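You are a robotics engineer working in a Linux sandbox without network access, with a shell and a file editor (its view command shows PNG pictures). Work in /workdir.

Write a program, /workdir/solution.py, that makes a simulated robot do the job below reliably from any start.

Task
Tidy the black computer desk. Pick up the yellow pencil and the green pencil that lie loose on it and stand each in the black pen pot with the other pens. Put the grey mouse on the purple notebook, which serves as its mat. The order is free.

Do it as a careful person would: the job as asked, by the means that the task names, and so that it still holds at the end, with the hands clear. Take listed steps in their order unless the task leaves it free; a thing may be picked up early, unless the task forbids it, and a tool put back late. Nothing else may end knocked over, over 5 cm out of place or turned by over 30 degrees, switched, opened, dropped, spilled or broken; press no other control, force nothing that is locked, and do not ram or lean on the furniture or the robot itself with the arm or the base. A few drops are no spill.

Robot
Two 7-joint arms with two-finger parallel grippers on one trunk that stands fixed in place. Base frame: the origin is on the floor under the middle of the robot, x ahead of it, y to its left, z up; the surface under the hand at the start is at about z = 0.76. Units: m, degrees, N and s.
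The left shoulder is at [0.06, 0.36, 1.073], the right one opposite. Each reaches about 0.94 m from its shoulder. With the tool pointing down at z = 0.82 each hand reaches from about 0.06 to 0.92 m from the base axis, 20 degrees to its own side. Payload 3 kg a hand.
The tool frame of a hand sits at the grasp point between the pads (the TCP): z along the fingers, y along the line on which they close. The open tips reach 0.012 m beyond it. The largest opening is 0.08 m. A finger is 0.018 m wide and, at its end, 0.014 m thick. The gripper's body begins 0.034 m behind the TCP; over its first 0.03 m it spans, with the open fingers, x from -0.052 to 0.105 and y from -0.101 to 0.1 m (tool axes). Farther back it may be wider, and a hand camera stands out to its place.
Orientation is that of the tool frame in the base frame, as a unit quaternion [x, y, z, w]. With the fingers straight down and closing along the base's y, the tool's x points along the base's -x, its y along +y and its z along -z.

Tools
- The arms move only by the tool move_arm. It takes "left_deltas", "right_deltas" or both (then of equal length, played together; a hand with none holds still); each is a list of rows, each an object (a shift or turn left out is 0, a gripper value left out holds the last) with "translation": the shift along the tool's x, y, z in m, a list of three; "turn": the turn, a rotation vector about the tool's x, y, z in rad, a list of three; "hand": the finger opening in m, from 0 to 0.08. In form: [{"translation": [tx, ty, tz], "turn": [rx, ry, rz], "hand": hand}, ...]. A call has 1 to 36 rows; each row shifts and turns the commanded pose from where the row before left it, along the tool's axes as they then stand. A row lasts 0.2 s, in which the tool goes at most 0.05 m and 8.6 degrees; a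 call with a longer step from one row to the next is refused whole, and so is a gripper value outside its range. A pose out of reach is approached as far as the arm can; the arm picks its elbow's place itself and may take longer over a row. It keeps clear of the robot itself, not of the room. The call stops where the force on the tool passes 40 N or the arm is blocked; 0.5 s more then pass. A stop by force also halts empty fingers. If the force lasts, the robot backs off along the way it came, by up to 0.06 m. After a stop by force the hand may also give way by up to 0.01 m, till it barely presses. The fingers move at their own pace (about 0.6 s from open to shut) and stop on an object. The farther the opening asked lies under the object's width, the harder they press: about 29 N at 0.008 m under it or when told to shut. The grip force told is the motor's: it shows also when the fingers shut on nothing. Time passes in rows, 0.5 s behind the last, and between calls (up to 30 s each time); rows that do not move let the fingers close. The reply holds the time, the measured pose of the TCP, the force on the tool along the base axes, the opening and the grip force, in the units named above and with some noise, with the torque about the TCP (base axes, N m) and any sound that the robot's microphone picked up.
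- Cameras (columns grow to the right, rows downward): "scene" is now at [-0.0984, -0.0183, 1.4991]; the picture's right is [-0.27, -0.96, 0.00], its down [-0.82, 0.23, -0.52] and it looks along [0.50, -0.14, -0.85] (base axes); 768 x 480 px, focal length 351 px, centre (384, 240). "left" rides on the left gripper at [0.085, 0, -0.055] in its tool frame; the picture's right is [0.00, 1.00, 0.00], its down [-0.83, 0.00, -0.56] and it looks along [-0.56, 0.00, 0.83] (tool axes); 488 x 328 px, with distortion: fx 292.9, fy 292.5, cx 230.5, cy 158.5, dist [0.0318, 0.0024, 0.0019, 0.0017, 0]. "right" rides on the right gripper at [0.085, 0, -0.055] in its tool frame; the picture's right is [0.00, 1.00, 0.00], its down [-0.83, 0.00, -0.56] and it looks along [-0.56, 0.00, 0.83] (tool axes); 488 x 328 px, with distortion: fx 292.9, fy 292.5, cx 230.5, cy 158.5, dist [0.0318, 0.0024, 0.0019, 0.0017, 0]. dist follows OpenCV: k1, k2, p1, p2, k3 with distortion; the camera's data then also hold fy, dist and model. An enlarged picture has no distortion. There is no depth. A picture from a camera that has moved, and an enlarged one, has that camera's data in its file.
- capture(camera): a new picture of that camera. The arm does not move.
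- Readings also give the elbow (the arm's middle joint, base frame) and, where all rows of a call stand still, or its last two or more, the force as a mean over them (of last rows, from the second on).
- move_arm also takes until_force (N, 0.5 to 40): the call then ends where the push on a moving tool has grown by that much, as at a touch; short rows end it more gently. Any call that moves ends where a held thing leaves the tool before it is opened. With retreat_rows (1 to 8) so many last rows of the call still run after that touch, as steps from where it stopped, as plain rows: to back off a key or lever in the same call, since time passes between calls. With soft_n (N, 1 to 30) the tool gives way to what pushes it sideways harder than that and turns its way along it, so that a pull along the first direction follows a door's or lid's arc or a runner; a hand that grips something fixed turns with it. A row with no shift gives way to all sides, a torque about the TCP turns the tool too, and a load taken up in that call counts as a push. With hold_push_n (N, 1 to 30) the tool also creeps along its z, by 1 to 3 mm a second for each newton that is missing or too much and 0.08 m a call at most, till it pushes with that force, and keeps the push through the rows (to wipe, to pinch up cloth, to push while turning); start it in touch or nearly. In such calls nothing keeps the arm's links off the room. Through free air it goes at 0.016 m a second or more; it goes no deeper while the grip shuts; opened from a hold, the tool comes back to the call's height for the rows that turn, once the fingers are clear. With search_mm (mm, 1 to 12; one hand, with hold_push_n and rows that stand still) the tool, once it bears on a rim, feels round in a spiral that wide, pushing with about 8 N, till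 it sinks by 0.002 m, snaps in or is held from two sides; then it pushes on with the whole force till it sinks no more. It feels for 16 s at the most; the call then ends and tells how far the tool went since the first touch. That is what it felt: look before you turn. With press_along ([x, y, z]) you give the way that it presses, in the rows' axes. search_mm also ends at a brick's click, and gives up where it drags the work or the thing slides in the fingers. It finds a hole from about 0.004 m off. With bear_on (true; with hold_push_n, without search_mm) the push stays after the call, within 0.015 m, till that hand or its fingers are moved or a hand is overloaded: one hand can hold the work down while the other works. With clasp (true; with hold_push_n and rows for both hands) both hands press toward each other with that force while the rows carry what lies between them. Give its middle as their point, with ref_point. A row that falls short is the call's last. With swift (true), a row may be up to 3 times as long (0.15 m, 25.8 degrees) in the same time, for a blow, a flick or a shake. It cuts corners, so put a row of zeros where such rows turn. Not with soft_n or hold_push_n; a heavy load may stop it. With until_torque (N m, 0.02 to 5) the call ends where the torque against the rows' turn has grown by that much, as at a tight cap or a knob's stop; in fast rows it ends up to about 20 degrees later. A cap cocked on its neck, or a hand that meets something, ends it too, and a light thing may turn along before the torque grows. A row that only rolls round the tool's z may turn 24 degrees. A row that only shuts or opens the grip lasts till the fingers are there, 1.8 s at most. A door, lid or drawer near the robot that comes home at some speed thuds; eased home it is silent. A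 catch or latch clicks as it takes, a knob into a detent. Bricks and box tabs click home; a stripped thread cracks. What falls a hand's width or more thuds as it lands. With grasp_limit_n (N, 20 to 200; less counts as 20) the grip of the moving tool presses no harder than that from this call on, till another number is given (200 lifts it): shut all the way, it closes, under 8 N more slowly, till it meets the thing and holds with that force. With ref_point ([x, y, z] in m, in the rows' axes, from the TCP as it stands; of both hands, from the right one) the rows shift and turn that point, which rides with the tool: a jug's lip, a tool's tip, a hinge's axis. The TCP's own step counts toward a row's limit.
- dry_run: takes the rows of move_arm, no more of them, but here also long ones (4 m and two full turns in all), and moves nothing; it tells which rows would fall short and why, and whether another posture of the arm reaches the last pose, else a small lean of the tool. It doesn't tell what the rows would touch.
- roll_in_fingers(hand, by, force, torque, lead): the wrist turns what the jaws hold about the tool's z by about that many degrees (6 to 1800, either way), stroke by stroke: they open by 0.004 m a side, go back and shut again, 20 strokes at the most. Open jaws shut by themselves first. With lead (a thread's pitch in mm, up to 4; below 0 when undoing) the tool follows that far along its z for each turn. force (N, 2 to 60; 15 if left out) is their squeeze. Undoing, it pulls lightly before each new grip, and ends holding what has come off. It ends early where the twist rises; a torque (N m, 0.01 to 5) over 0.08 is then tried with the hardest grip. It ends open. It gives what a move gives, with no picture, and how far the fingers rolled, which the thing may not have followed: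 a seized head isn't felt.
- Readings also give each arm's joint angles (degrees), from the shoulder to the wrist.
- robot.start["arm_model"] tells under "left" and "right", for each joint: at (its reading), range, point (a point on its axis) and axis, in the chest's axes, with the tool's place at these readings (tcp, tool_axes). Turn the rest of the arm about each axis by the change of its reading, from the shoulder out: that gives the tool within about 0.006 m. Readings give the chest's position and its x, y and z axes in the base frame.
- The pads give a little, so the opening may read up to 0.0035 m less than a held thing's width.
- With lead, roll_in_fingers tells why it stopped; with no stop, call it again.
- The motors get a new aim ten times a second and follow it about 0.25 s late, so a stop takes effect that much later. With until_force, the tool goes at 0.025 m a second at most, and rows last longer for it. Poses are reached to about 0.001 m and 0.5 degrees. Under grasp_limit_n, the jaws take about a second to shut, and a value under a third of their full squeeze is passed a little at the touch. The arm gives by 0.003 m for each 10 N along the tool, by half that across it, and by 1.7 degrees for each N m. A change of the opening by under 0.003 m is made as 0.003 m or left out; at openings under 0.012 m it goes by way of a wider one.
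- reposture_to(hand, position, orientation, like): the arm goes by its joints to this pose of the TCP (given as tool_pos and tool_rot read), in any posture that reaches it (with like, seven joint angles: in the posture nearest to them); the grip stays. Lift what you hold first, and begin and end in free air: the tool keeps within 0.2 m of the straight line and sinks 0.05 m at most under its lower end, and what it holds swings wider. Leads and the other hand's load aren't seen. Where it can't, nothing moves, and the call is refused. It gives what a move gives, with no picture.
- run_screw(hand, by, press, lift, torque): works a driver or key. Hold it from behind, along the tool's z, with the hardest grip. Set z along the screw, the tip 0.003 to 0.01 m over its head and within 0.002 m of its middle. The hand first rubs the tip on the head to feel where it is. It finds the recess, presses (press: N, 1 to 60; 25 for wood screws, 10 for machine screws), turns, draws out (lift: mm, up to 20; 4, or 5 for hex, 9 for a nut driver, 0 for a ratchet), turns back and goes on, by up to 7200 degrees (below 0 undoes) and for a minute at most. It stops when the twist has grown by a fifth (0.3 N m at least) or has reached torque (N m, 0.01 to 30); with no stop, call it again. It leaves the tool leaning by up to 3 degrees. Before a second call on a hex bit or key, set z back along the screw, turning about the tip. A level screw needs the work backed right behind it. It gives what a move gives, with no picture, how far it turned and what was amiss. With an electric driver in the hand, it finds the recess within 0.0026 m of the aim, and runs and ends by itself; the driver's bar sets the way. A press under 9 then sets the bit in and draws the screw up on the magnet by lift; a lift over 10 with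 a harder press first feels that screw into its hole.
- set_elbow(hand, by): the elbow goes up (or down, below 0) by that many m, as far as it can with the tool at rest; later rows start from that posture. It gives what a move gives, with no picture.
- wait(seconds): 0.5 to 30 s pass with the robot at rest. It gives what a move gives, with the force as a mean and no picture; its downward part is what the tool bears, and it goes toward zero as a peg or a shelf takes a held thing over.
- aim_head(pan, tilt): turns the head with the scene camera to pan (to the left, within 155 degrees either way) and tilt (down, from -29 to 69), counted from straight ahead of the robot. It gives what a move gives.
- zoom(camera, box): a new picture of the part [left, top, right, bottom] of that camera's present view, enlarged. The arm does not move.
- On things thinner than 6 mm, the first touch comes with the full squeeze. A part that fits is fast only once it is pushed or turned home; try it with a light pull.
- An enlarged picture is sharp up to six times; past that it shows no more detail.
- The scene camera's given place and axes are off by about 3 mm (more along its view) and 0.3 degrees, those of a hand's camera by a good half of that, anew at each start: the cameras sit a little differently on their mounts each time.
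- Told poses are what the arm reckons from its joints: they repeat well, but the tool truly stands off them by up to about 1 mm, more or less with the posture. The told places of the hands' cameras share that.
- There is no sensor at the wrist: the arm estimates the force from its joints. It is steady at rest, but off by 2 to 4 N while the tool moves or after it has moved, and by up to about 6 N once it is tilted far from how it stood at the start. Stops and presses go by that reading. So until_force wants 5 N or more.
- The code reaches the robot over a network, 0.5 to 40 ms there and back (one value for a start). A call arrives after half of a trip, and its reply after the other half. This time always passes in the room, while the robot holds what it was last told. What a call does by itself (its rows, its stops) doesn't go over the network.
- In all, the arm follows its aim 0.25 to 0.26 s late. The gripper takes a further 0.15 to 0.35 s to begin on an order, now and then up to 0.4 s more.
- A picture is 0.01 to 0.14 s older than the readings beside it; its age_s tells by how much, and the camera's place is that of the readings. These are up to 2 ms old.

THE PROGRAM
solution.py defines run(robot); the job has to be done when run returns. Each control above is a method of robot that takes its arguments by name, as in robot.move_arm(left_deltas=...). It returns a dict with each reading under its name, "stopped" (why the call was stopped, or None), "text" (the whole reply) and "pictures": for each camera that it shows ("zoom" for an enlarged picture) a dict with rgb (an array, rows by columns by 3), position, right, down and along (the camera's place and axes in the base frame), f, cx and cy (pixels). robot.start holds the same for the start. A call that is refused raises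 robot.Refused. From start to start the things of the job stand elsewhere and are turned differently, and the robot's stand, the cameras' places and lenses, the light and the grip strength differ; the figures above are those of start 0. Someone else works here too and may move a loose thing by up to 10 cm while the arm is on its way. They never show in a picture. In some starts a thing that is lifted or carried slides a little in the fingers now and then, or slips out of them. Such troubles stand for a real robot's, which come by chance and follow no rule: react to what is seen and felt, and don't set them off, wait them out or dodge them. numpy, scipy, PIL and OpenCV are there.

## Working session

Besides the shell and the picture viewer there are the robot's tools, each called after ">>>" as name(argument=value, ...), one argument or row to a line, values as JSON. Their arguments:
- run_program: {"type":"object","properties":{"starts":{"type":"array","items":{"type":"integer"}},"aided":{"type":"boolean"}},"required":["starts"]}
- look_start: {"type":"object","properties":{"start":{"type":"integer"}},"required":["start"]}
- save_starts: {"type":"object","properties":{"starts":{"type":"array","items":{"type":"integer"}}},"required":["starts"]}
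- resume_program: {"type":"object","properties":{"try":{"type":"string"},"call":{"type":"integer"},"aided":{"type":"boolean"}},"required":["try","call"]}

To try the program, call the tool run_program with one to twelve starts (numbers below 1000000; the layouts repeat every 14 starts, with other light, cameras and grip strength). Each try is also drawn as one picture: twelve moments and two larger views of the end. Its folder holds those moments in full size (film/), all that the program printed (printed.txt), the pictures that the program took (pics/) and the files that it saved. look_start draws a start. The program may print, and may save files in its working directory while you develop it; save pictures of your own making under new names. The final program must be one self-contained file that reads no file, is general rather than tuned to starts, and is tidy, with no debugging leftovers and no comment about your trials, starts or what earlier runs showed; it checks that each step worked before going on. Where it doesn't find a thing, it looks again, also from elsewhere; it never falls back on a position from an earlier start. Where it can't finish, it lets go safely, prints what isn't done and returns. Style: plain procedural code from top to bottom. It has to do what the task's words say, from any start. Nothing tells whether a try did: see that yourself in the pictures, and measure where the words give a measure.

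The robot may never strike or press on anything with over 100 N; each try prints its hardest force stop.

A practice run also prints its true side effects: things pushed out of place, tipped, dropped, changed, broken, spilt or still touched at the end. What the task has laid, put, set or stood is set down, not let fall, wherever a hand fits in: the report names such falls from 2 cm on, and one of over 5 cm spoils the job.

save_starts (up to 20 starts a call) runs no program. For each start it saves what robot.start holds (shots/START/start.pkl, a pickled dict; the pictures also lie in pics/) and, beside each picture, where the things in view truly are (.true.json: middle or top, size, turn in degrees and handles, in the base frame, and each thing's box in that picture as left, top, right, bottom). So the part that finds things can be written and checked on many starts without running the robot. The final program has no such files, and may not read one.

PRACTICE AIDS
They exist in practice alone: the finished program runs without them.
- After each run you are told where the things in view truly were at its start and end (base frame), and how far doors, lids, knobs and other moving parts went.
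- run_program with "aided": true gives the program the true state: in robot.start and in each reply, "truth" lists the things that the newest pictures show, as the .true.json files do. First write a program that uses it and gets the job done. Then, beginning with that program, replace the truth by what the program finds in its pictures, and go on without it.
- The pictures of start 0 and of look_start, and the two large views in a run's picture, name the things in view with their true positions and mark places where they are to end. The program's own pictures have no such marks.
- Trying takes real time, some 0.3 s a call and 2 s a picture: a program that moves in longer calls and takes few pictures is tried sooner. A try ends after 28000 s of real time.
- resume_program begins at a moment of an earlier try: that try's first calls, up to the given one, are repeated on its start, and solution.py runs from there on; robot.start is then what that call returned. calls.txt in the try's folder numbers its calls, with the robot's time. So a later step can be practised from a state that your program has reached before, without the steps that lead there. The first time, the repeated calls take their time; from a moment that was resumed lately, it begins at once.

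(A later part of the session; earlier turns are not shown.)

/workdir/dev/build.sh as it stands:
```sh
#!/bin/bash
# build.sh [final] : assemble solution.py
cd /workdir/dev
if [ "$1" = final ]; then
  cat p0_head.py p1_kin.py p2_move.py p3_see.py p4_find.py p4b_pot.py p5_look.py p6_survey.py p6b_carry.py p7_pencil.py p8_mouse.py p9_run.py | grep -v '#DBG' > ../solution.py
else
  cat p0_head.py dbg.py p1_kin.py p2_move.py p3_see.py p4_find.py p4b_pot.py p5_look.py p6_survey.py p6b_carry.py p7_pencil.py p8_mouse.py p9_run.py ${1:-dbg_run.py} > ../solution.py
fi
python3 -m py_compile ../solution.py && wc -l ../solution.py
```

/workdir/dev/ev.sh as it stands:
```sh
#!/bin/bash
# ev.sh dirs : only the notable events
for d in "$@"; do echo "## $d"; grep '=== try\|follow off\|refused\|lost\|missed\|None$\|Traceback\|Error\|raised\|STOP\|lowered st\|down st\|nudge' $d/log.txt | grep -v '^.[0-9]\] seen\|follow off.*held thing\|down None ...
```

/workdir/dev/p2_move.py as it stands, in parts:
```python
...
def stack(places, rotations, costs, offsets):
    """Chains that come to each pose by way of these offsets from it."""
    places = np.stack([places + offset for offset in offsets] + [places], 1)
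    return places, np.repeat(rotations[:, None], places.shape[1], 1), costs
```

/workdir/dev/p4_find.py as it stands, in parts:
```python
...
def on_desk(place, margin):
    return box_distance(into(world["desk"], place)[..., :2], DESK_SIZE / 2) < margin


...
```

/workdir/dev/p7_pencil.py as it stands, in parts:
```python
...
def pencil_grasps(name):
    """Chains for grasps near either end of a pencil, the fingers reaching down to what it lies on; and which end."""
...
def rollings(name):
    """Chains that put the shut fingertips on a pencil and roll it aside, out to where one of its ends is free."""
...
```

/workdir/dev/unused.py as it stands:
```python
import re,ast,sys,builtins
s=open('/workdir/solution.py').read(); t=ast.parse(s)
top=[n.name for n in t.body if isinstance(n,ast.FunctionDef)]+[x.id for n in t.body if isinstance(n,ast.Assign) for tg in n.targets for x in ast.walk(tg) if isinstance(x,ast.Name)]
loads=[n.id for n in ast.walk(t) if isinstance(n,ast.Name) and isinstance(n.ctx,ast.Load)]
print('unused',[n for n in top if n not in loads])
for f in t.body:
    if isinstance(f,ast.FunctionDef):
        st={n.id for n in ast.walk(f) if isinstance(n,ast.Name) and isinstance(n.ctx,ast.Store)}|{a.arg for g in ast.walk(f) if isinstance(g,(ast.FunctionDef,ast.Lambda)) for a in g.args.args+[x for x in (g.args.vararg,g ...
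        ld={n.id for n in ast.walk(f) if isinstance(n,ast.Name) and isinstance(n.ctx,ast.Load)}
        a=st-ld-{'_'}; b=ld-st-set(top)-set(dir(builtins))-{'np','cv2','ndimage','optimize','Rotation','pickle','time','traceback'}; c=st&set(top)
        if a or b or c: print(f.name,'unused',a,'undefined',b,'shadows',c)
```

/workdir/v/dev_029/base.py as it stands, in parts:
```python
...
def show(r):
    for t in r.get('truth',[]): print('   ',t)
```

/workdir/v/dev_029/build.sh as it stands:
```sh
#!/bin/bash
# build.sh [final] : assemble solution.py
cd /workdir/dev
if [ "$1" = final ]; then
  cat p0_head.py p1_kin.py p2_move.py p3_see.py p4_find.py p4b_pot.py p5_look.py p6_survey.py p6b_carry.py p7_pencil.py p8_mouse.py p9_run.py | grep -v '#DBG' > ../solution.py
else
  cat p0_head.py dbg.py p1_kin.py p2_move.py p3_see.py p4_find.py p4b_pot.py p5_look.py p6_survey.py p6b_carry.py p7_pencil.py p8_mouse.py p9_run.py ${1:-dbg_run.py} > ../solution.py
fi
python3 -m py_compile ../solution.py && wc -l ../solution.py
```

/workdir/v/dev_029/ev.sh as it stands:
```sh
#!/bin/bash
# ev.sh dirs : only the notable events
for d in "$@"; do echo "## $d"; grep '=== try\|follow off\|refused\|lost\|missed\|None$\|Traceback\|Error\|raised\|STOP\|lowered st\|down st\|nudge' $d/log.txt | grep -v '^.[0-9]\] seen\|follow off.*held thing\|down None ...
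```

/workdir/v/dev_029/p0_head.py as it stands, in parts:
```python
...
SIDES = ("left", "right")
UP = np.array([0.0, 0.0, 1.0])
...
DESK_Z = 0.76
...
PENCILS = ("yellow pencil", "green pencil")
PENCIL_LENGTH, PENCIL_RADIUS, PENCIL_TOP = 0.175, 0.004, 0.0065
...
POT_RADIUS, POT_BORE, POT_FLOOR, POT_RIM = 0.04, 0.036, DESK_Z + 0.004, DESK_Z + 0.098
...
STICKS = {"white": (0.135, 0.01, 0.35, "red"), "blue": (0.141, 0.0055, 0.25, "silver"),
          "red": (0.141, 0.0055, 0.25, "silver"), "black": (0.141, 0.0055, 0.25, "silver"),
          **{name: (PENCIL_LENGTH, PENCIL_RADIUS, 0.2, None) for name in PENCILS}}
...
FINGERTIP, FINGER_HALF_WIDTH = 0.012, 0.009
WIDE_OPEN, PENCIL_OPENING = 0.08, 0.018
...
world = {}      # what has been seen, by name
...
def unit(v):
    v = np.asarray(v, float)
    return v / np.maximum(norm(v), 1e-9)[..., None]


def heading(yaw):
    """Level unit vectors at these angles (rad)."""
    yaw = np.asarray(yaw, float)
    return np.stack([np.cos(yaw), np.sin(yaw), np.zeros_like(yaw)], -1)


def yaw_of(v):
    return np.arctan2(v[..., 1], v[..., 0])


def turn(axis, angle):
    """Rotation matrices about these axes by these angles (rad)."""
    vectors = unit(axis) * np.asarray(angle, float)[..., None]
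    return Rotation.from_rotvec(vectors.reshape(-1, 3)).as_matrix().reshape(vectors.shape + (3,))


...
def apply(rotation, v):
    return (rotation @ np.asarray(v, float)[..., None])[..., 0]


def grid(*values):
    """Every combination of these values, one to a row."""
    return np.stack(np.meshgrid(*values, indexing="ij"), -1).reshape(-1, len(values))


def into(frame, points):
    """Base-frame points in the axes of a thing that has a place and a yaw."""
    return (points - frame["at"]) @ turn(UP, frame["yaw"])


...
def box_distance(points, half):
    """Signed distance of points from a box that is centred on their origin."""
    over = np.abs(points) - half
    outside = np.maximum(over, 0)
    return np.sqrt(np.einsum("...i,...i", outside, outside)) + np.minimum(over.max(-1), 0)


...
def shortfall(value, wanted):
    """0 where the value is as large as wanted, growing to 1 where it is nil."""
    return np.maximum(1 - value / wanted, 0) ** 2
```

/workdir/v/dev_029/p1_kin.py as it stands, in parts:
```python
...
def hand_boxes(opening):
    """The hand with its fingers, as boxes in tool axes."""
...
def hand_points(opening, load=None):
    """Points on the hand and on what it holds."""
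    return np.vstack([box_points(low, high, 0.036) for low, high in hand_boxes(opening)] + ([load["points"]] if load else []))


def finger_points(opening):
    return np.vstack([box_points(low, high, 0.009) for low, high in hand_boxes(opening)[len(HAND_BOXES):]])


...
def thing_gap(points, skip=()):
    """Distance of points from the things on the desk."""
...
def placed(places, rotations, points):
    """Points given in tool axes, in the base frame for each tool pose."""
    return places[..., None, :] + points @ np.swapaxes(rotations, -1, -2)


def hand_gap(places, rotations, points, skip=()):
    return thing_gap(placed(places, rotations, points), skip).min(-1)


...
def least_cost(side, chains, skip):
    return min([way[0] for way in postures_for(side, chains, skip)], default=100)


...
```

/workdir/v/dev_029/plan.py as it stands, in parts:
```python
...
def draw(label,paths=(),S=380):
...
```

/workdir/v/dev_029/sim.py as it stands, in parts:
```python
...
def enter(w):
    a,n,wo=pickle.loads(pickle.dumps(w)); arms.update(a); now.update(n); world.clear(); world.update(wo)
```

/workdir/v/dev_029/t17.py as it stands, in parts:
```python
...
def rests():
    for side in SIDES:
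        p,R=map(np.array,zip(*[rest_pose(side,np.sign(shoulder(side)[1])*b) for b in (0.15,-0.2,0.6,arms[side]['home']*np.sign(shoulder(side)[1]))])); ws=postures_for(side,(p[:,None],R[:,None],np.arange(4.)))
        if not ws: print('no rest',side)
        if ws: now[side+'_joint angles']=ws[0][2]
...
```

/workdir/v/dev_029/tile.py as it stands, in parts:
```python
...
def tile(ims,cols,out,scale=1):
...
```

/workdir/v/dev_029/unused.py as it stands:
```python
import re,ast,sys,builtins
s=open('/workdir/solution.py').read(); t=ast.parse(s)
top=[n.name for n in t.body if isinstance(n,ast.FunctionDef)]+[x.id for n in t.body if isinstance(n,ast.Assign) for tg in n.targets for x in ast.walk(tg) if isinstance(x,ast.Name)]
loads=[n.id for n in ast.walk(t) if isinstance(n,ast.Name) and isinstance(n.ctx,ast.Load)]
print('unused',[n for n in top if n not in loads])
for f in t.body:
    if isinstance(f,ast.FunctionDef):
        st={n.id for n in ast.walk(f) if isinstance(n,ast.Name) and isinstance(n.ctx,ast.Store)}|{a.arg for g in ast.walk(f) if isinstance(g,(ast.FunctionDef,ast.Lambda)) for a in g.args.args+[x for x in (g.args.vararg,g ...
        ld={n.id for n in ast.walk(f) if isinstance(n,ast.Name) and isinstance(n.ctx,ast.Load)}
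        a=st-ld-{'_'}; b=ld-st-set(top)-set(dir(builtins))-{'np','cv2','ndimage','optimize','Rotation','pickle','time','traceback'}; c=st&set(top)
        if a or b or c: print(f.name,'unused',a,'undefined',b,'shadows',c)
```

```bash
cd /workdir; cat dev/sim.py dev/plan.py; sed -n 1,30p dev/t17.py; cat dev/t28.py; grep -n "" runs/029_start68/log.txt | sed -n 105,135p | cut -c1-170
```

```text
# offline worlds from kept data
from off import *
G=load(['p0_head.py','dbg.py','p1_kin.py','p2_move.py','p3_see.py','p4_find.py','p4b_pot.py','p5_look.py','p6_survey.py','p6b_carry.py','p7_pencil.py','p8_mouse.py']); G['log']=lambda *a:0; globals().update(G)
import os
D=sorted(glob.glob('runs/009_*')+glob.glob('runs/010_*'),key=lambda d:int(d.split('start')[1])%14)
def make(d):
    K=kept(d); s=int(d.split('start')[1]); learn_arms(pickle.load(open(f'shots/{s}/start.pkl','rb'))); world.clear()
    h=[k for k in K if k['tag']=='head'][0]; now.update(h['now']); world['desk']=find_desk(h['pic']); world['gaze']=world['desk']; T=truth(s)
    for t in T:
        c=np.array(t['centre']); y=np.radians(t['yaw']); at=np.r_[c[:2],DESK_Z]
        if t['name']=='pen pot': world['pot']={'at':at}
        n={'keyboard':'keyboard','notebook':'notebook','computer mouse':'mouse'}.get(t['name'])
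        if n: world[n]={'at':at,'yaw':y+np.pi/2}
        if t['name']=='pencil': world[PENCILS[int(into(world['desk'],c)[1]>0.2)]]={'ends':c+np.outer([-0.087,0.088],heading(y))}
    if 'mouse' not in world: world['mouse']={'at':np.array([0.173,-0.74,0.76]),'yaw':np.radians(92)}
    P=[]
    for k in K:
        if k['tag']=='pot': now.update(k['now']); P.append(prepare(k['pic']))
    for p in P: p['position']=p['position']+world['pot']['at']-find_pot(p,world['pot']['at'],0.02)
    S={}
    for col in('white','blue','red','black'): S[col],v=fit_stick(P,col,S)
    world['pot']['sticks']=S; now.update(h['now'])
    return s,pickle.loads(pickle.dumps((dict(arms),dict(now),dict(world))))
if not os.path.exists('v/worlds.pkl'): pickle.dump([make(d) for d in D],open('v/worlds.pkl','wb'))
WORLDS=pickle.load(open('v/worlds.pkl','rb'))
def enter(w):
    a,n,wo=pickle.loads(pickle.dumps(w)); arms.update(a); now.update(n); world.clear(); world.update(wo)
from sim import *
def draw(label,paths=(),S=380):
    im=np.full((300,400,3),255,np.uint8); d=world['desk']
    px=lambda P:(np.stack([200-into(d,np.atleast_2d(P))[:,1]*S,130-into(d,np.atleast_2d(P))[:,0]*S],-1)).astype(np.int32)
    def rect(f,h,c): cv2.polylines(im,[px(out_of(f,np.array([[1,1,0],[1,-1,0],[-1,-1,0],[-1,1,0]])*np.r_[h[:2],0]))],True,c,1)
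    rect(d,DESK_SIZE/2,(0,0,0))
    for f,h in solids(): rect(f,h,(120,120,120))
    if 'notebook' in world: rect(world['notebook'],SIZE['notebook']/2,(200,0,200))
    if 'mouse' in world: rect(world['mouse'],SIZE['mouse']/2,(255,0,0))
    cv2.circle(im,tuple(px(world['pot']['at'])[0]),int(.04*S),(0,0,0),2)
    for n,c in zip(PENCILS,((0,200,220),(0,160,0))):
        if n in world: cv2.polylines(im,[px(world[n]['ends'])],False,c,2)
    for sd in SIDES:
        cv2.circle(im,tuple(px(shoulder(sd))[0]),int(.76*S),(0,0,255) if sd=='right' else (255,150,0),1); cv2.circle(im,tuple(px(shoulder(sd))[0]),5,(0,0,255) if sd=='right' else (255,150,0),-1)
    for P in paths:
        cv2.polylines(im,[px(P)],False,(0,0,255),1)
    cv2.putText(im,str(label),(3,16),0,0.5,(0,0,0),1); return im
if __name__=='__main__':
    ims=[]
    for s,w in WORLDS: enter(w); ims.append(draw(s%14))
    tile(ims,4,'v/show.png',0.95)
from plan import *
def rests():
    for side in SIDES:
        p,R=map(np.array,zip(*[rest_pose(side,np.sign(shoulder(side)[1])*b) for b in (0.15,-0.2,0.6,arms[side]['home']*np.sign(shoulder(side)[1]))])); ws=postures_for(side,(p[:,None],R[:,None],np.arange(4.)))
        if not ws: print('no rest',side)
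        if ws: now[side+'_joint angles']=ws[0][2]
if __name__=='__main__':
  for s,w in WORLDS:
    enter(w); rests(); [world.pop(n) for n in PENCILS]
    ch=mouse_grasps(); out=[]
    for side in SIDES:
        ws=postures_for(side,ch,('mouse',)); 
        if not ws: out.append(side[0]+' -'); continue
        c,g,q=ws[0]; ld=mouse_load(side,ch[0][g,-1],ch[1][g,-1]); c2=on_notebook(ld); w2=postures_for(side,c2,('mouse','notebook'))
        out.append('%s grasp %.1f tilt %.0f -> %s'%(side[0],c,np.degrees(np.arccos(-ch[1][g,-1,2,2])),'%.1f (%.1f)'%(w2[0][0],c2[2][w2[0][1]]) if w2 else None))
    print(s%14,np.isfinite(ch[2]).sum(),out)
from t17 import *
import time
d=sys.argv[1]; K=kept(d); s=int(d.split('start')[1]); learn_arms(pickle.load(open(f'shots/{s%14}/start.pkl','rb')))
name=PENCILS[0]
for i in map(int,sys.argv[2:]):
    k=K[i]; now.update(k['now']); world.clear(); world.update(k['world']); notice(prepare(dict(k['pic'])),name)
    ch,near=pencil_grasps(name); skip=(name,'other arm'); print('pic',i,list(world['pot'].get('sticks',{})))
    for side in SIDES:
        ws=postures_for(side,ch,skip); done=set(); o=[]
        for c,g,q in ws:
            if g//5 in done or len(done)>5: continue
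            done.add(g//5); t=time.time(); ld=grasped(side,name,near[g],ch[0][g,-1],ch[1][g,-1]); ins=insertions(ld); t1=time.time()-t; lc=least_cost(side,ins,skip)
            o.append('n%d o%d t%d %.1f+%.1f(min %.1f n%d)'%(g//80,g//20%4,[10,0,20,35][g//5%4],c,lc,ins[2].min(),np.isfinite(ins[2]).sum()))
        print('  ',side,' | '.join(o),'%.2f %.2f'%(t1,time.time()-t))
105:[143] seen blue [ 0.659 -0.113  0.824] 0.53 err [ 0 -1  0] yaw 177 tilt 59
106:[143] seen red [ 0.644 -0.117  0.834] 0.47 err [ -4 -15  10] yaw -74 tilt 122
107:[143] seen black [ 0.676 -0.11   0.825] 0.41 err [0 1 0] yaw 179 tilt 96
108:[143] seen yellow pencil [ 0.666 -0.081  0.84 ] 0.33 err [ 2 -2  2] yaw -176 tilt 108
109:[143] seen green pencil [ 0.632 -0.109  0.851] 0.0 err [-32 -30  13] yaw 165 tilt 108
110:[143] seen pot [ 0.664 -0.102  0.76 ] 0 err [1 0] yaw -160 tilt 0
111:[143] mount left [-0.3 -0.2  1.7]
112:[143] === try green pencil
113:[143] path left [(np.float64(0.3), 0, 2)]
114:[148] arms green pencil [(11.0, 'left'), (13.9, 'right')]
115:[150] path left [(np.float64(1.4), 0, 1)]
116:[153] pic 30 left 
117:[153] seen green pencil [0.47  0.237 0.764] 0 err [0 0 0] yaw 0 tilt 0
118:[153] lies 0.135 0.0421
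119:[153] path left [(np.float64(0.2), 0, 1)]
120:[158] pic 31 left 
121:[158] seen green pencil [0.468 0.239 0.764] 0 err [-2  2  0] yaw -0 tilt 0
122:[158] grasp 0 0 0.08 0.08 0.08
123:[162] touch 6 None [-1.  -0.1  1.2] [-1.2, -0.2, 0.3]
124:[163] shut 0.0066 44.6
125:[165] pic 32 left 
126:[165] pic 33 left 
127:[165] pic 34 left 
128:[165] inhand green pencil true [68.2 -0.5 21.4] model [69.9  0.  22.1] w 0.0066 tilt 1 z [0.78, 0.788]
129:[165] held [[-0.0, 0.0, 0.0], [0.0, -1.0, -2.0]]
130:[165] path left [(np.float64(24.3), 0, 20), (np.float64(22.1), 2, 20), (np.float64(21.1), 3, 20), (np.float64(25.4), 5, 20)]
131:[192] STOP call stopped (left hand): the held thing left the tool; the commanded pose is now the measured one [array([0.665, 0.013, 1.043]), array([ 0.386, -0.409,  1
132:[194] follow off [ -18.   33.   41.  102.   65.   57. -107.] [ -17.7   33.    41.8  101.5   64.3   55.9 -106.3] stopped (left hand): the held thing left the tool; the
133:[194] path left [(np.float64(2.5), 0, 5)]
134:[200] pic 35 left 
135:[200] ring [ 0.6622 -0.1023  0.76  ] 0.67 0.27
```

View /workdir/runs/029_start68/film.png

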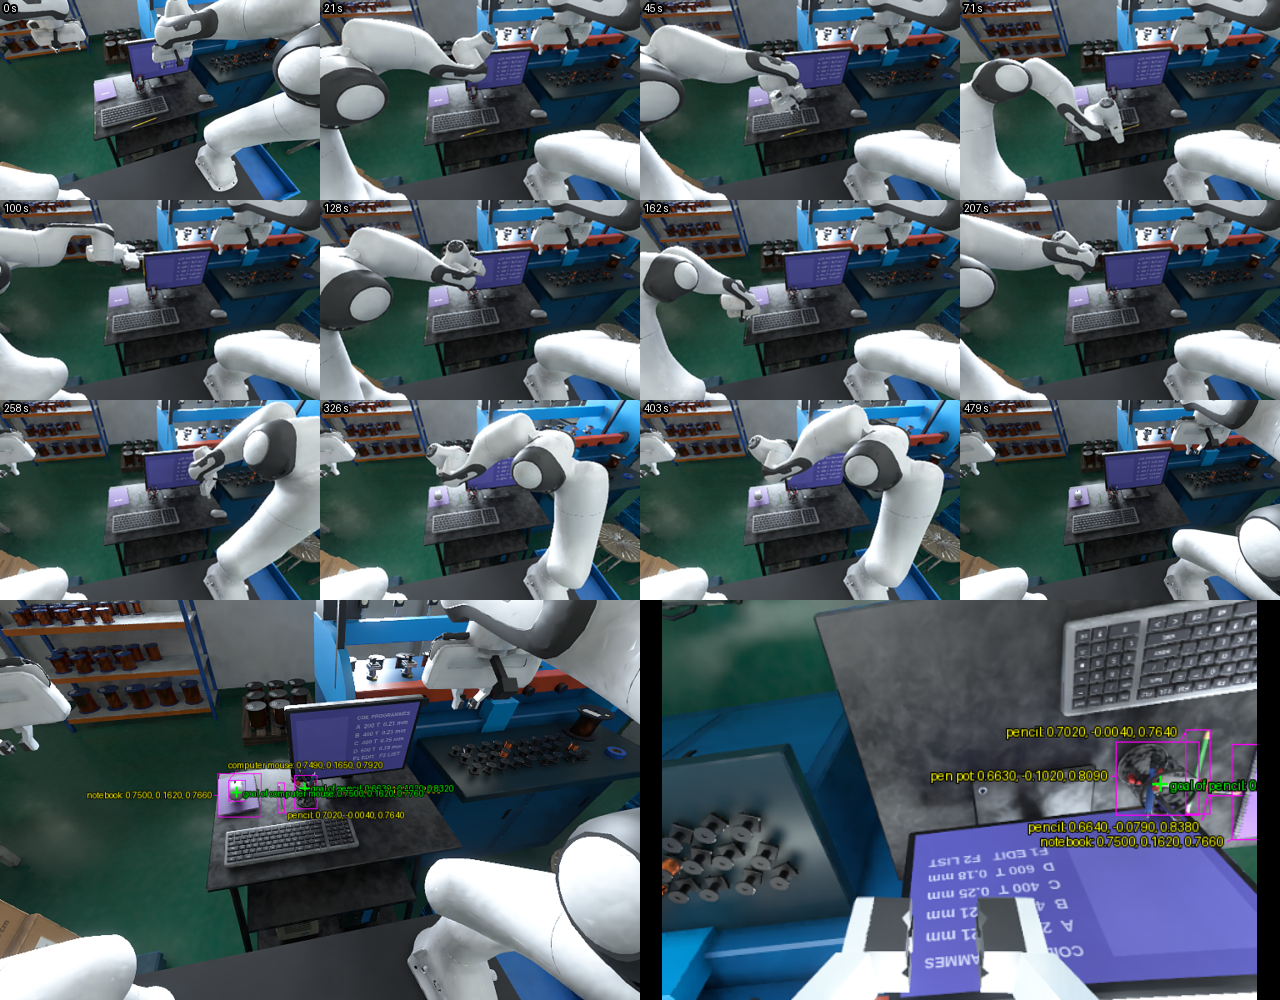

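```bash
cd /workdir; cat > dev/t40.py <<'E'
# coverage of grasps for randomly landed pencils
from t17 import *
cv2.setNumThreads(1)
name=PENCILS[1]
def cases(per=10):
    r=np.random.default_rng(5)
    for s,w in WORLDS:
        enter(w); rests(); [world.pop(n) for n in PENCILS]; n=0
        while n<per:
            foot=world['pot']['at']+np.r_[r.normal(0,0.08,2),0.004]; d=heading(r.uniform(0,2*np.pi)); e=foot+np.outer([-0.02,0.155],d)
            if r.random()<0.3: e=e[::-1]
            if thing_gap(np.linspace(*e,20),(name,)).min()<0.004 or not on_desk(e,-0.005).all(): continue
            world[name]={'ends':e}; n+=1; yield s,n
if __name__=='__main__':
    ims=[]; tot=[0,0,0]; bad={}
    for s,n in cases():
        ch,near=pencil_grasps(name); c=min(least_cost(side,ch,(name,'other arm')) for side in SIDES) if np.isfinite(ch[2]).any() else 200
        k=0 if c<100 else 1 if c==100 else 2; tot[k]+=1
        bad.setdefault(s,[]).append((k,world[name]['ends']))
        if n==10:
            world.pop(name); im=draw(s%14); d=world['desk']
            for k,e in bad[s]:
                P=np.stack([200-into(d,e)[:,1]*380,130-into(d,e)[:,0]*380],-1).astype(np.int32); cv2.polylines(im,[P],False,[(0,180,0),(0,140,255),(0,0,255)][k],1+(k>0))
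            ims.append(im)
    print('ok, no posture, no room',tot); tile(ims,4,'v/show.png',0.95)
E
time python3 dev/t40.py
```

```text
ok, no posture, no room [72, 15, 43]
real	0m16.778s
user	0m16.071s
sys	0m0.380s
```

View /workdir/v/show.png

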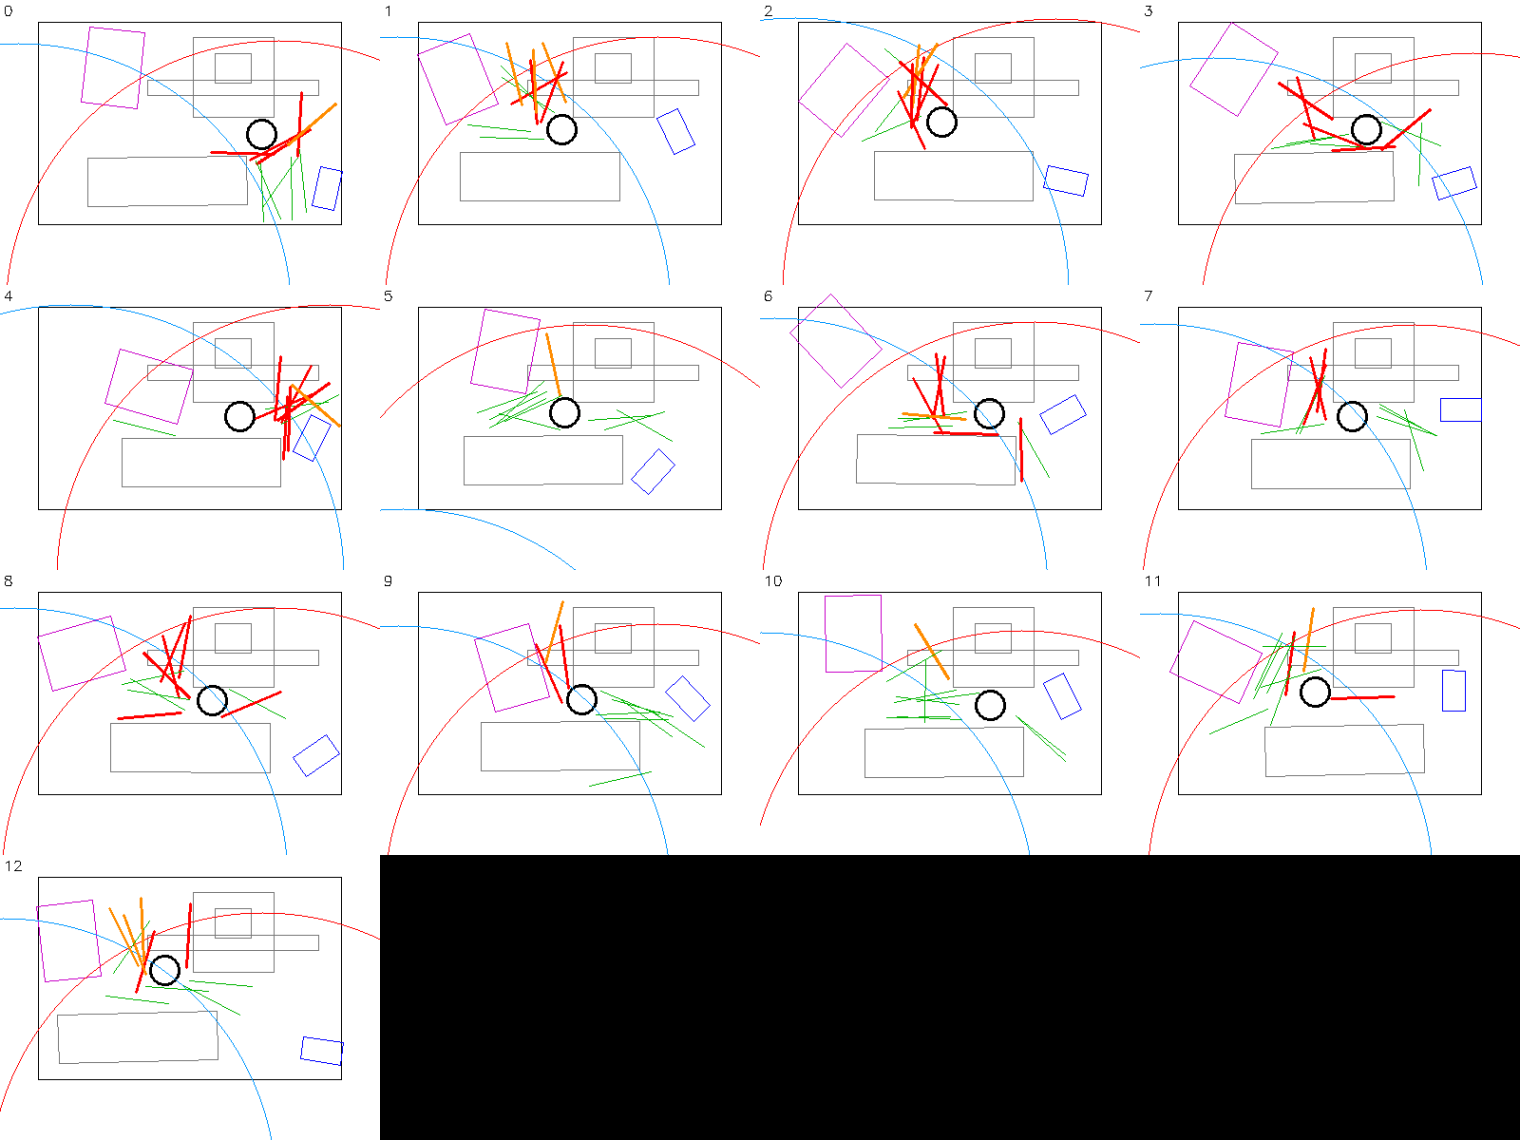

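```bash
cd /workdir; cat > dev/t41.py <<'E'
from t40 import *
def pot_gap(places,rotations,opening):
    sticks=world["pot"].get("sticks",{})
    rim=world["pot"]["at"]*[1,1,0]+(POT_RADIUS-0.003)*heading(np.arange(24)*np.pi/12)
    around=np.vstack([rim+z*UP for z in (POT_RIM,POT_RIM-0.035,POT_RIM-0.07)]+[np.linspace(e.mean(0),e[1],9) for e in sticks.values()])
    radii=np.r_[np.full(3*len(rim),0.003),np.repeat([STICKS[c][1] for c in sticks],9)]
    local=(around-places[:,None])@rotations
    return np.min([(box_distance(local-(lo+hi)/2,(hi-lo)/2)-radii).min(1) for lo,hi in hand_boxes(opening)],0)
def grasps(name,tight=0,tilts=(10,0,20,35),skews=(0,),flip=(0,),offs=(0,0.01,0.05),back=0):
    ends=world[name]["ends"]
    choice=grid([0,1],offs,np.radians(tilts),[0,-0.005,0.005],np.radians(skews),flip)
    near,tilt,aside,skew,fl=choice[:,0].astype(int),choice[:,2:3],choice[:,3:4],choice[:,4],choice[:,5:6]
    lying=unit(ends[1-near]-ends[near]); along=apply(turn(UP,skew),lying)
    across=unit(np.cross(along,UP)); above=np.cross(across,along)
    fingers=np.sin(tilt)*along-np.cos(tilt)*above; ac=across*(1-2*fl)
    rotations=np.stack([np.cross(ac,fingers),ac,fingers],-1)
    corner=ends[near]+(np.where(near,0.012,0.007)+choice[:,1])[:,None]*lying-PENCIL_RADIUS*above
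    lowx=-np.sign(tilt[:,0]+1e-9)*(1-2*fl[:,0])*FINGER_HALF_WIDTH
    places=corner+aside*across-apply(rotations,np.c_[lowx,0*lowx,0*lowx+FINGERTIP])
    gap=np.ones(len(places))
    for sk in np.unique(np.abs(skew)):
        m=np.abs(skew)==sk; op=PENCIL_OPENING+0.026*np.tan(sk)
        points=np.vstack([finger_points(op),hand_points(op)]); body=points[points[:,2]<-0.03]
        for rise in (0,0.05,0.1):
            P=places[m]+rise*(UP if not back else -rotations[m,:,2])
            if not tight and rise: break
            g=hand_gap(P,rotations[m],points,(name,)+(('pot',) if tight else ()))
            if tight: g=np.minimum(g,pot_gap(P,rotations[m],op)-0.004)
            gap[m]=np.minimum(gap[m],np.minimum(g,placed(P,rotations[m],body)[...,2].min(1)-DESK_Z-0.003))
    for f in (0.5,1):
        L=corner[:,None]+PENCIL_RADIUS*UP+np.linspace(0,0.168-choice[:,1],12).T[...,None]*apply(turn(UP,f*skew),lying)[:,None]
        gap=np.where(skew!=0,np.minimum(gap,thing_gap(L,(name,)).min(1)-0.004),gap)
    costs=near+np.minimum(400*choice[:,1],6)+8*np.abs(tilt[:,0]-np.radians(10))+5*shortfall(gap,0.008)+6*np.abs(skew)+3*fl[:,0]
    return stack(places,rotations,np.where(gap>0,costs,np.inf),[0.1*UP,0.025*UP] if not back else [-0.1*rotations[:,:,2],0.025*UP])
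def ok(ch): return np.isfinite(ch[2]).any() and min(least_cost(side,ch,(name,'other arm')) for side in SIDES)<100
if __name__=='__main__':
    S=(0,-15,15,-30,30,-45,45)
    V=dict(tight=dict(tight=1),tilt45=dict(tight=1,tilts=(10,0,20,35,45)),back=dict(tight=1,back=1,tilts=(10,0,20,35,45)),neg=dict(tight=1,tilts=(10,0,20,35,-15,-30)),flip=dict(tight=1,flip=(0,1)),skew_only=dict(skews=S),skew=dict(tight=1,skews=S),
           all=dict(tight=1,skews=S,flip=(0,1),tilts=(10,0,20,35,45,-20)))
    tot=dict.fromkeys(V,0); N=0
    for s,n in cases():
        if ok(pencil_grasps(name)[0]): continue
        N+=1
        for k,v in V.items(): tot[k]+=ok(grasps(name,**v))
    print(N,tot)
E
time python3 dev/t41.py
```

```text
58 {'tight': np.int64(5), 'tilt45': np.int64(8), 'back': np.int64(7), 'neg': np.int64(8), 'flip': np.int64(7), 'skew_only': np.int64(8), 'skew': np.int64(14), 'all': np.int64(23)}
real	2m37.438s
user	2m24.430s
sys	0m10.282s
```

```bash
cd /workdir; ls -d runs/02[1-9]_* | wc -l; for d in runs/01[5-9]_* runs/02[0-9]_*; do [ -f $d/log.txt ] && awk -v d=$d '/=== try/{w=$4} /\] shut/{t0=$1} /left the tool|\] lost|missed/{if($1!=last){s=$0; sub(/stopped.*one/,"",s); print d,w,"shut",t0,substr(s,1,110); last=$1}}' $d/log.txt; done | cut -c6-170
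```

```text
51
021_start1 green shut [148] [160] STOP call  [array([0.466, 0.236, 0.801]), array([ 0.386, -0.409,  1.263])]
021_start1 mouse shut [310] [321] STOP call  [array([0.386, 0.409, 1.263]), array([ 0.527, -0.302,  0.822])]
021_start12 green shut [148] [157] STOP call  [array([0.555, 0.228, 0.814]), array([ 0.386, -0.409,  1.263])]
021_start12 green shut [148]   1.790e+01] 
021_start12 green shut [206] [218] STOP call  [array([0.576, 0.185, 0.821]), array([ 0.386, -0.41 ,  1.263])]
021_start9 mouse shut [258] [289] STOP call  [array([0.387, 0.409, 1.263]), array([0.691, 0.059, 0.823])]
028_start43 yellow shut [48] [50] STOP call  [array([0.387, 0.409, 1.263]), array([ 0.325, -0.014,  0.793])]
028_start43 green shut [205] [218] STOP call  [array([0.458, 0.243, 0.815]), array([ 0.386, -0.41 ,  1.263])]
028_start43 mouse shut [373] [402] STOP call  [array([0.386, 0.409, 1.263]), array([0.672, 0.172, 0.824])]
028_start44 mouse shut [279] [289] STOP call  [array([0.386, 0.409, 1.263]), array([ 0.349, -0.361,  0.824])]
028_start52 green shut [182] [183] STOP call  [array([0.386, 0.409, 1.263]), array([0.469, 0.169, 0.794])]
028_start52 mouse shut [366] [376] STOP call  [array([0.386, 0.41 , 1.263]), array([ 0.602, -0.46 ,  0.807])]
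028_start52 mouse shut [366] [383] lost mouse [ 0.567 -0.437  0.823]
029_start65 mouse shut [236] [248] STOP call  [array([0.387, 0.409, 1.263]), array([ 0.605, -0.35 ,  0.813])]
029_start65 mouse shut [236] [250] follow off [-19.  26.  22. 135.  33.   4. -69.] [-16.9  25.8  20.  135.2  35.9   4.7 -71.1] 
029_start68 green shut [163] [192] STOP call  [array([0.665, 0.013, 1.043]), array([ 0.386, -0.409,  1.263])]
029_start68 green shut [163] [194] follow off [ -18.   33.   41.  102.   65.   57. -107.] [ -17.7   33.    41.8  101.5   64.3   55.9 -106.3
```

```bash
cd /workdir; cat > dev/t42.py <<'E'
from t41 import *
def drags(name,stroke,tight,side_push=0):
    ends=world[name]['ends']; along=unit(ends[1]-ends[0])
    share,yaw,tilt=grid([0.07,0.2,0.35,0.5,0.65,0.8,0.9],np.arange(16)*np.pi/8,[0,0.35,-0.35,0.7,-0.7]).T
    rot=turn(UP,yaw+yaw_of(along))@turn([0,1,0],tilt)@np.diag([-1.,1,-1])
    top=ends[0]+share[:,None]*(ends[1]-ends[0])+PENCIL_RADIUS*UP
    start=top-apply(rot,np.c_[-np.sign(tilt)*0.009*0,0*tilt,0*tilt+FINGERTIP])+0.009*np.abs(np.sin(tilt))[:,None]*UP
    places=np.stack([start+0.05*UP-0.04*rot[...,2],start+0.022*UP,start,start+stroke/2,start+stroke],1); R=np.repeat(rot[:,None],5,1)
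    pts=np.vstack([finger_points(0),hand_points(0)])
    gap=hand_gap(places,R,pts,(name,)+(('pot',) if tight else ())).min(1)
    if tight: gap=np.minimum(gap,np.min([pot_gap(places[:,k],rot,0)-0.004 for k in range(5)],0))
    gap=np.minimum(gap,placed(start,rot,pts[pts[:,2]<-0.03])[...,2].min(1)-DESK_Z-0.003)
    return places,R,np.where(gap>0.002,np.abs(tilt)+2*shortfall(gap,0.01),np.inf)
if __name__=='__main__':
    tot=dict(N=0,touch=0,touch_t=0,drag=0,drag_t=0,roll=0,any=0,any_t=0); bad={}; ims=[]
    for s,n in cases():
        e=world[name]['ends']; k=0
        if not ok(pencil_grasps(name)[0]):
            tot['N']+=1; a=unit(e[1]-e[0]); r={}
            for t,suf in((0,''),(1,'_t')):
                r['touch'+suf]=ok(drags(name,0*a,t)); r['drag'+suf]=False
                for d in (0.03,-0.03,0.06,-0.06,0.1,-0.1):
                    if not r['touch'+suf] or thing_gap(np.linspace(*(e+d*a),20),(name,)).min()<0.004 or not on_desk(e+d*a,0).all(): continue
                    world[name]={'ends':e+d*a}; g=ok(grasps(name,tight=t,tilts=(10,0,20,35,45) if t else (10,0,20,35))); world[name]={'ends':e}
                    if g and ok(drags(name,d*a,t)): r['drag'+suf]=True; break
            r['roll']=False
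            for d in (0.015,-0.015,0.03,-0.03):
                b=d*np.cross(a,UP)
                if thing_gap(np.linspace(*(e+b),20),(name,)).min()<0.004: continue
                world[name]={'ends':e+b}; g=ok(pencil_grasps(name)[0]); world[name]={'ends':e}
                if g and ok(rollings(name)): r['roll']=True; break
            r['any']=r['roll'] or r['drag']; r['any_t']=r['roll'] or r['drag_t'] or ok(grasps(name,tight=1,tilts=(10,0,20,35,45)))
            for q in r: tot[q]+=int(r[q])
            k=0 if r['any_t'] else 1 if r['touch_t'] else 2
            bad.setdefault(s,[]).append((k,e))
        if n==10:
            world.pop(name); im=draw(s%14); d=world['desk']
            for k,e in bad.get(s,[]):
                P=np.stack([200-into(d,e)[:,1]*380,130-into(d,e)[:,0]*380],-1).astype(np.int32); cv2.polylines(im,[P],False,[(0,180,0),(0,140,255),(0,0,255)][k],1+(k>0))
            ims.append(im)
    print(tot); tile(ims,4,'v/show.png',0.95)
E
time timeout 570 python3 dev/t42.py
```

```text
{'N': 58, 'touch': 33, 'touch_t': 45, 'drag': 11, 'drag_t': 15, 'roll': 7, 'any': 15, 'any_t': 19}
real	2m41.147s
user	2m27.822s
sys	0m12.186s
```

```bash
cd /workdir; cat > dev/t43.py <<'E'
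from t42 import *
tot=dict(N=0,touch=0,roll=0,both=0,roll_t=0,both_t=0); D=[]
for s,n in cases():
    e=world[name]['ends']
    if ok(pencil_grasps(name)[0]): continue
    tot['N']+=1; a=unit(e[1]-e[0]); b=np.cross(a,UP)
    if not ok(drags(name,0*a,1)): continue
    tot['touch']+=1
    for t,suf in((0,''),(1,'_t')):
        found=None
        moves=sorted([(abs(u)>0,abs(u)+abs(v),u,v) for u in(0,0.03,-0.03,0.06,-0.06) for v in np.arange(-0.12,0.121,0.02)])
        for _,d,u,v in moves:
            free=lambda *path: thing_gap(np.linspace(*e,12)[:,None]+np.vstack([np.linspace(p,q,6) for p,q in zip(path,path[1:])]),(name,)).min()>0.003
            m=u*a+v*b
            if not (free(0*a,u*a,m) or free(0*a,v*b,m)) or not on_desk(e+m,0).all(): continue
            world[name]={'ends':e+m}; g=ok(grasps(name,tight=1,tilts=(10,0,20,35,45)) if t else pencil_grasps(name)[0]); world[name]={'ends':e}
            if g: found=(u,round(v,2)); break
        if found: tot['both'+suf]+=1; tot['roll'+suf]+=found[0]==0
        if not t: D.append(found)
print(tot,D)
E
time timeout 570 python3 dev/t43.py | sed 's/np.float64//g'
```

```text
{'N': 58, 'touch': 45, 'roll': 25, 'both': 41, 'roll_t': 30, 'both_t': 42} [(0, (-0.02)), (0, (-0.02)), (0, (0.04)), None, (0.03, (-0.02)), (0, (-0.08)), (0, (0.04)), (0, (0.0)), (0, (0.08)), (0, (-0.12)), (0.03, (0.08)), (0, (-0.08)), (-0.03, (0.06)), (0.03, (0.0)), (-0.06, (-0.04)), (0.03, (0.0)), (0.03, (0.04)), (0.06, (-0.02)), (0, (-0.02)), (0.03, (-0.02)), (0, (0.02)), (0.06, (0.0)), (0.03, (0.12)), (0.06, (0.04)), (-0.03, (-0.02)), None, (0, (0.02)), (0.03, (-0.02)), (0, (0.02)), (0, (0.04)), (0, (-0.02)), (-0.03, (-0.06)), None, (0, (0.02)), (0, (0.02)), (0, (-0.08)), (0, (-0.04)), (-0.03, (-0.02)), None, (0, (-0.08)), (0, (0.02)), (0, (0.02)), (0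, (-0.04)), (0, (-0.02)), (0, (0.1))]
real	1m37.762s
user	1m31.532s
sys	0m5.107s
```

```bash
cd /workdir; dev/build.sh; python3 dev/unused.py
```

```text
1912 ../solution.py
unused ['in_view']
find_notebook unused set() undefined {'guess'} shadows set()
```

>>> run_program(
  starts=[72],
  aided=true,
)

```text
start 72: the program ran to its end; ended at 379 s after 269 calls; force stops 0; side effects: none; picture: runs/030_start72/film.png
truly, at the start (base frame, m): pencil middle [0.275, -0.127, 0.764], turned -90.0 degrees; pen pot middle [0.529, -0.043, 0.809], turned -17.0 degrees; pencil middle [0.35, 0.273, 0.764], turned 67.0 degrees; computer mouse middle [0.367, -0.388, 0.779], turned -12.0 degrees; notebook middle [0.618, 0.228, 0.766], turned -130.0 degrees; pen middle [0.523, -0.016, 0.835], turned -81.0 degrees; pen middle [0.537, -0.071, 0.835], turned 103.0 degrees; pen middle [0.556, -0.052, 0.835], turned 165.0 degrees; marker pen middle [0.514, -0.036, 0.831], turned 90.0 degrees
truly, at the end (base frame, m): pencil middle [0.541, -0.033, 0.835], turned -131.0 degrees; pen pot middle [0.529, -0.043, 0.809], turned -17.0 degrees; pencil middle [0.503, -0.062, 0.85], turned 28.0 degrees; computer mouse middle [0.616, 0.226, 0.792], turned 51.0 degrees; notebook middle [0.618, 0.228, 0.766], turned -130.0 degrees
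All done.
```

```bash
cd /workdir; dev/ev.sh runs/030_start72; grep "held\|touch\|inhand" runs/030_start72/log.txt | cut -c1-200
```

```text
## runs/030_start72
 [10] seen green None
[10] === try yellow
[124] === try green
[249] === try mouse [295] STOP call l held thing left the tool; the commanded pose is now the measur
[297] === try mouse
[56] touch 6 stopped in row 27 (left hand): the force on the tool changed by as much as was asked; the commanded pose now lies on the row's lin [-0.6  0.4  1.2] [0.9, -0.1, -0.9]
[84] inhand yellow pencil true [71.5 -0.1 22.3] model [71.4  0.  22.2] w 0.0067 tilt 86 z [0.95, 1.12]
[84] held [ 9.9 11.4  0.2]
[97] touch 6 None [0.4 0.1 0.2] [0.4, -0.5, 4.7]
[97] inhand yellow pencil true [71.3  0.2 22.2] model [71.4  0.  22.2] w 0.0067 tilt 86 z [0.763, 0.934]
[178] touch 6 stopped in row 27 (right hand): the force on the tool changed by as much as was asked; the commanded pose now lies on the row's li [-0.3  0.   1.5] [-0.1, -0.8, -0.9]
[207] inhand green pencil true [71.4  1.2 26.7] model [71.1  0.  22.3] w 0.0067 tilt 96 z [0.954, 1.126]
[207] held [ 9.8 14.4 -0. ]
[211] inhand green pencil true [70.8  0.7 27.8] model [69.8 -0.  28. ] w 0.0067 tilt 92 z [0.954, 1.126]
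[211] held [14.4 14.8 -0. ]
[224] touch 6 stopped in row 19 (right hand): the force on the tool changed by as much as was asked; the commanded pose now lies on the row's li [ 0.3 -1.2  5. ] [0.2, 0.3, -1.5]
[224] inhand green pencil true [71.9  1.3 27.7] model [69.8 -0.  28. ] w 0.0067 tilt 91 z [0.764, 0.936]
[295] STOP call stopped (left hand): the held thing left the tool; the commanded pose is now the measured one [array([ 0.37 , -0.388,  0.809]), array([ 0.386, -0.409,  1.263])]
[297] follow off [ 55.  62.  18.  66. -14.  46. -28.] [ 55.9  66.7  18.9  56.7 -14.4  49.9 -31.7] stopped (left hand): the held thing left the tool; the commanded pose is now the measured one
[363] inhand mouse true [-10.7   0.3  -7.3] model [-1.9  0.7 -3.6] w 0.0628 tilt 1 z [0.802, 0.841]
[370] touch 6 None [-0.3  0.1  2.7] [-0.4, -1.2, 3.3]
```

View /workdir/runs/030_start72/film.png

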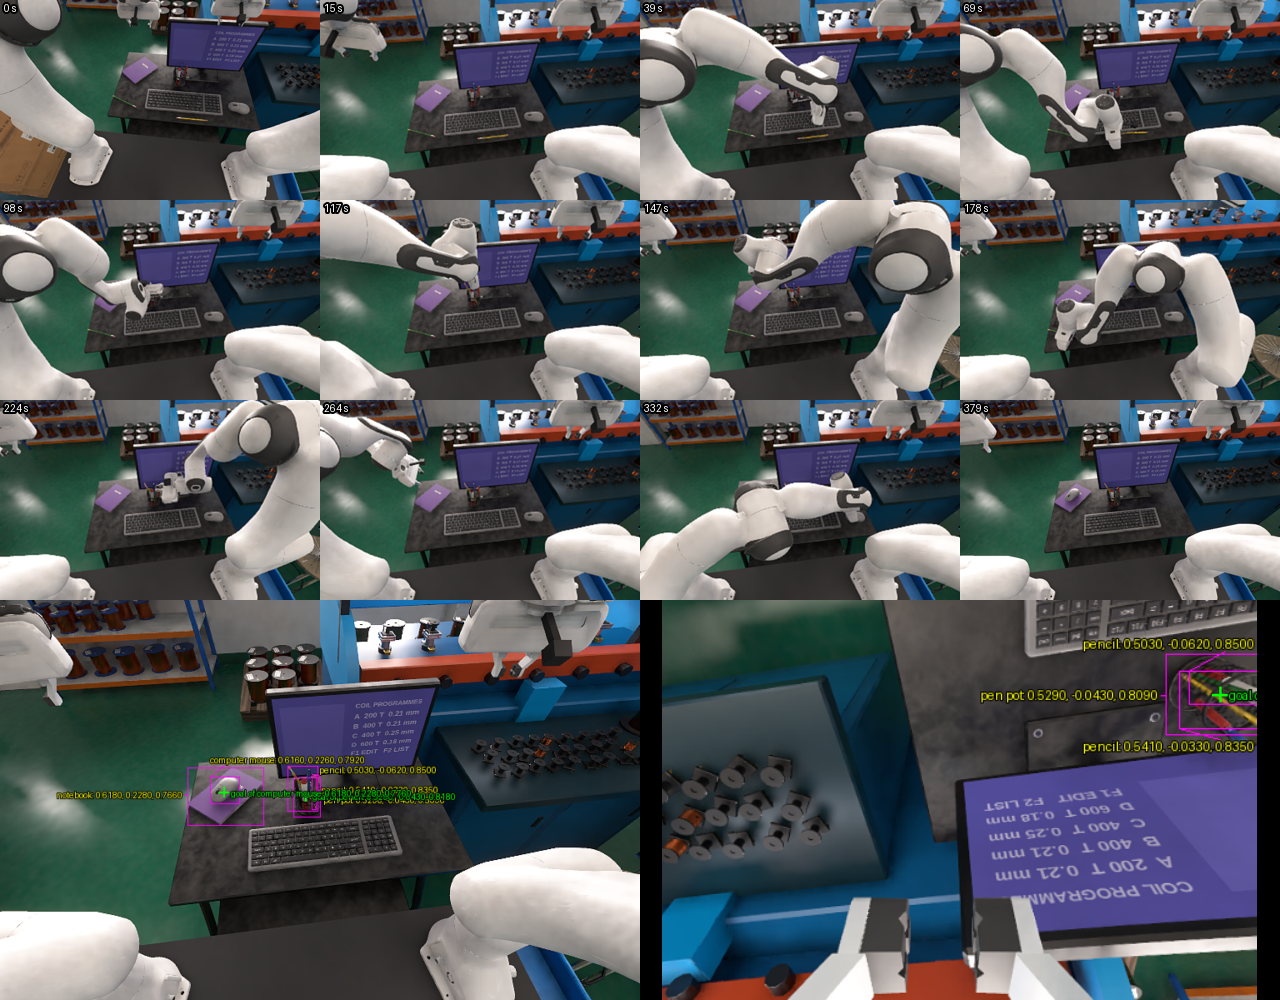

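```bash
cd /workdir; ls runs | tail -3; wc -l solution.py
```

```text
029_start66
029_start68
030_start72
1912 solution.py
```

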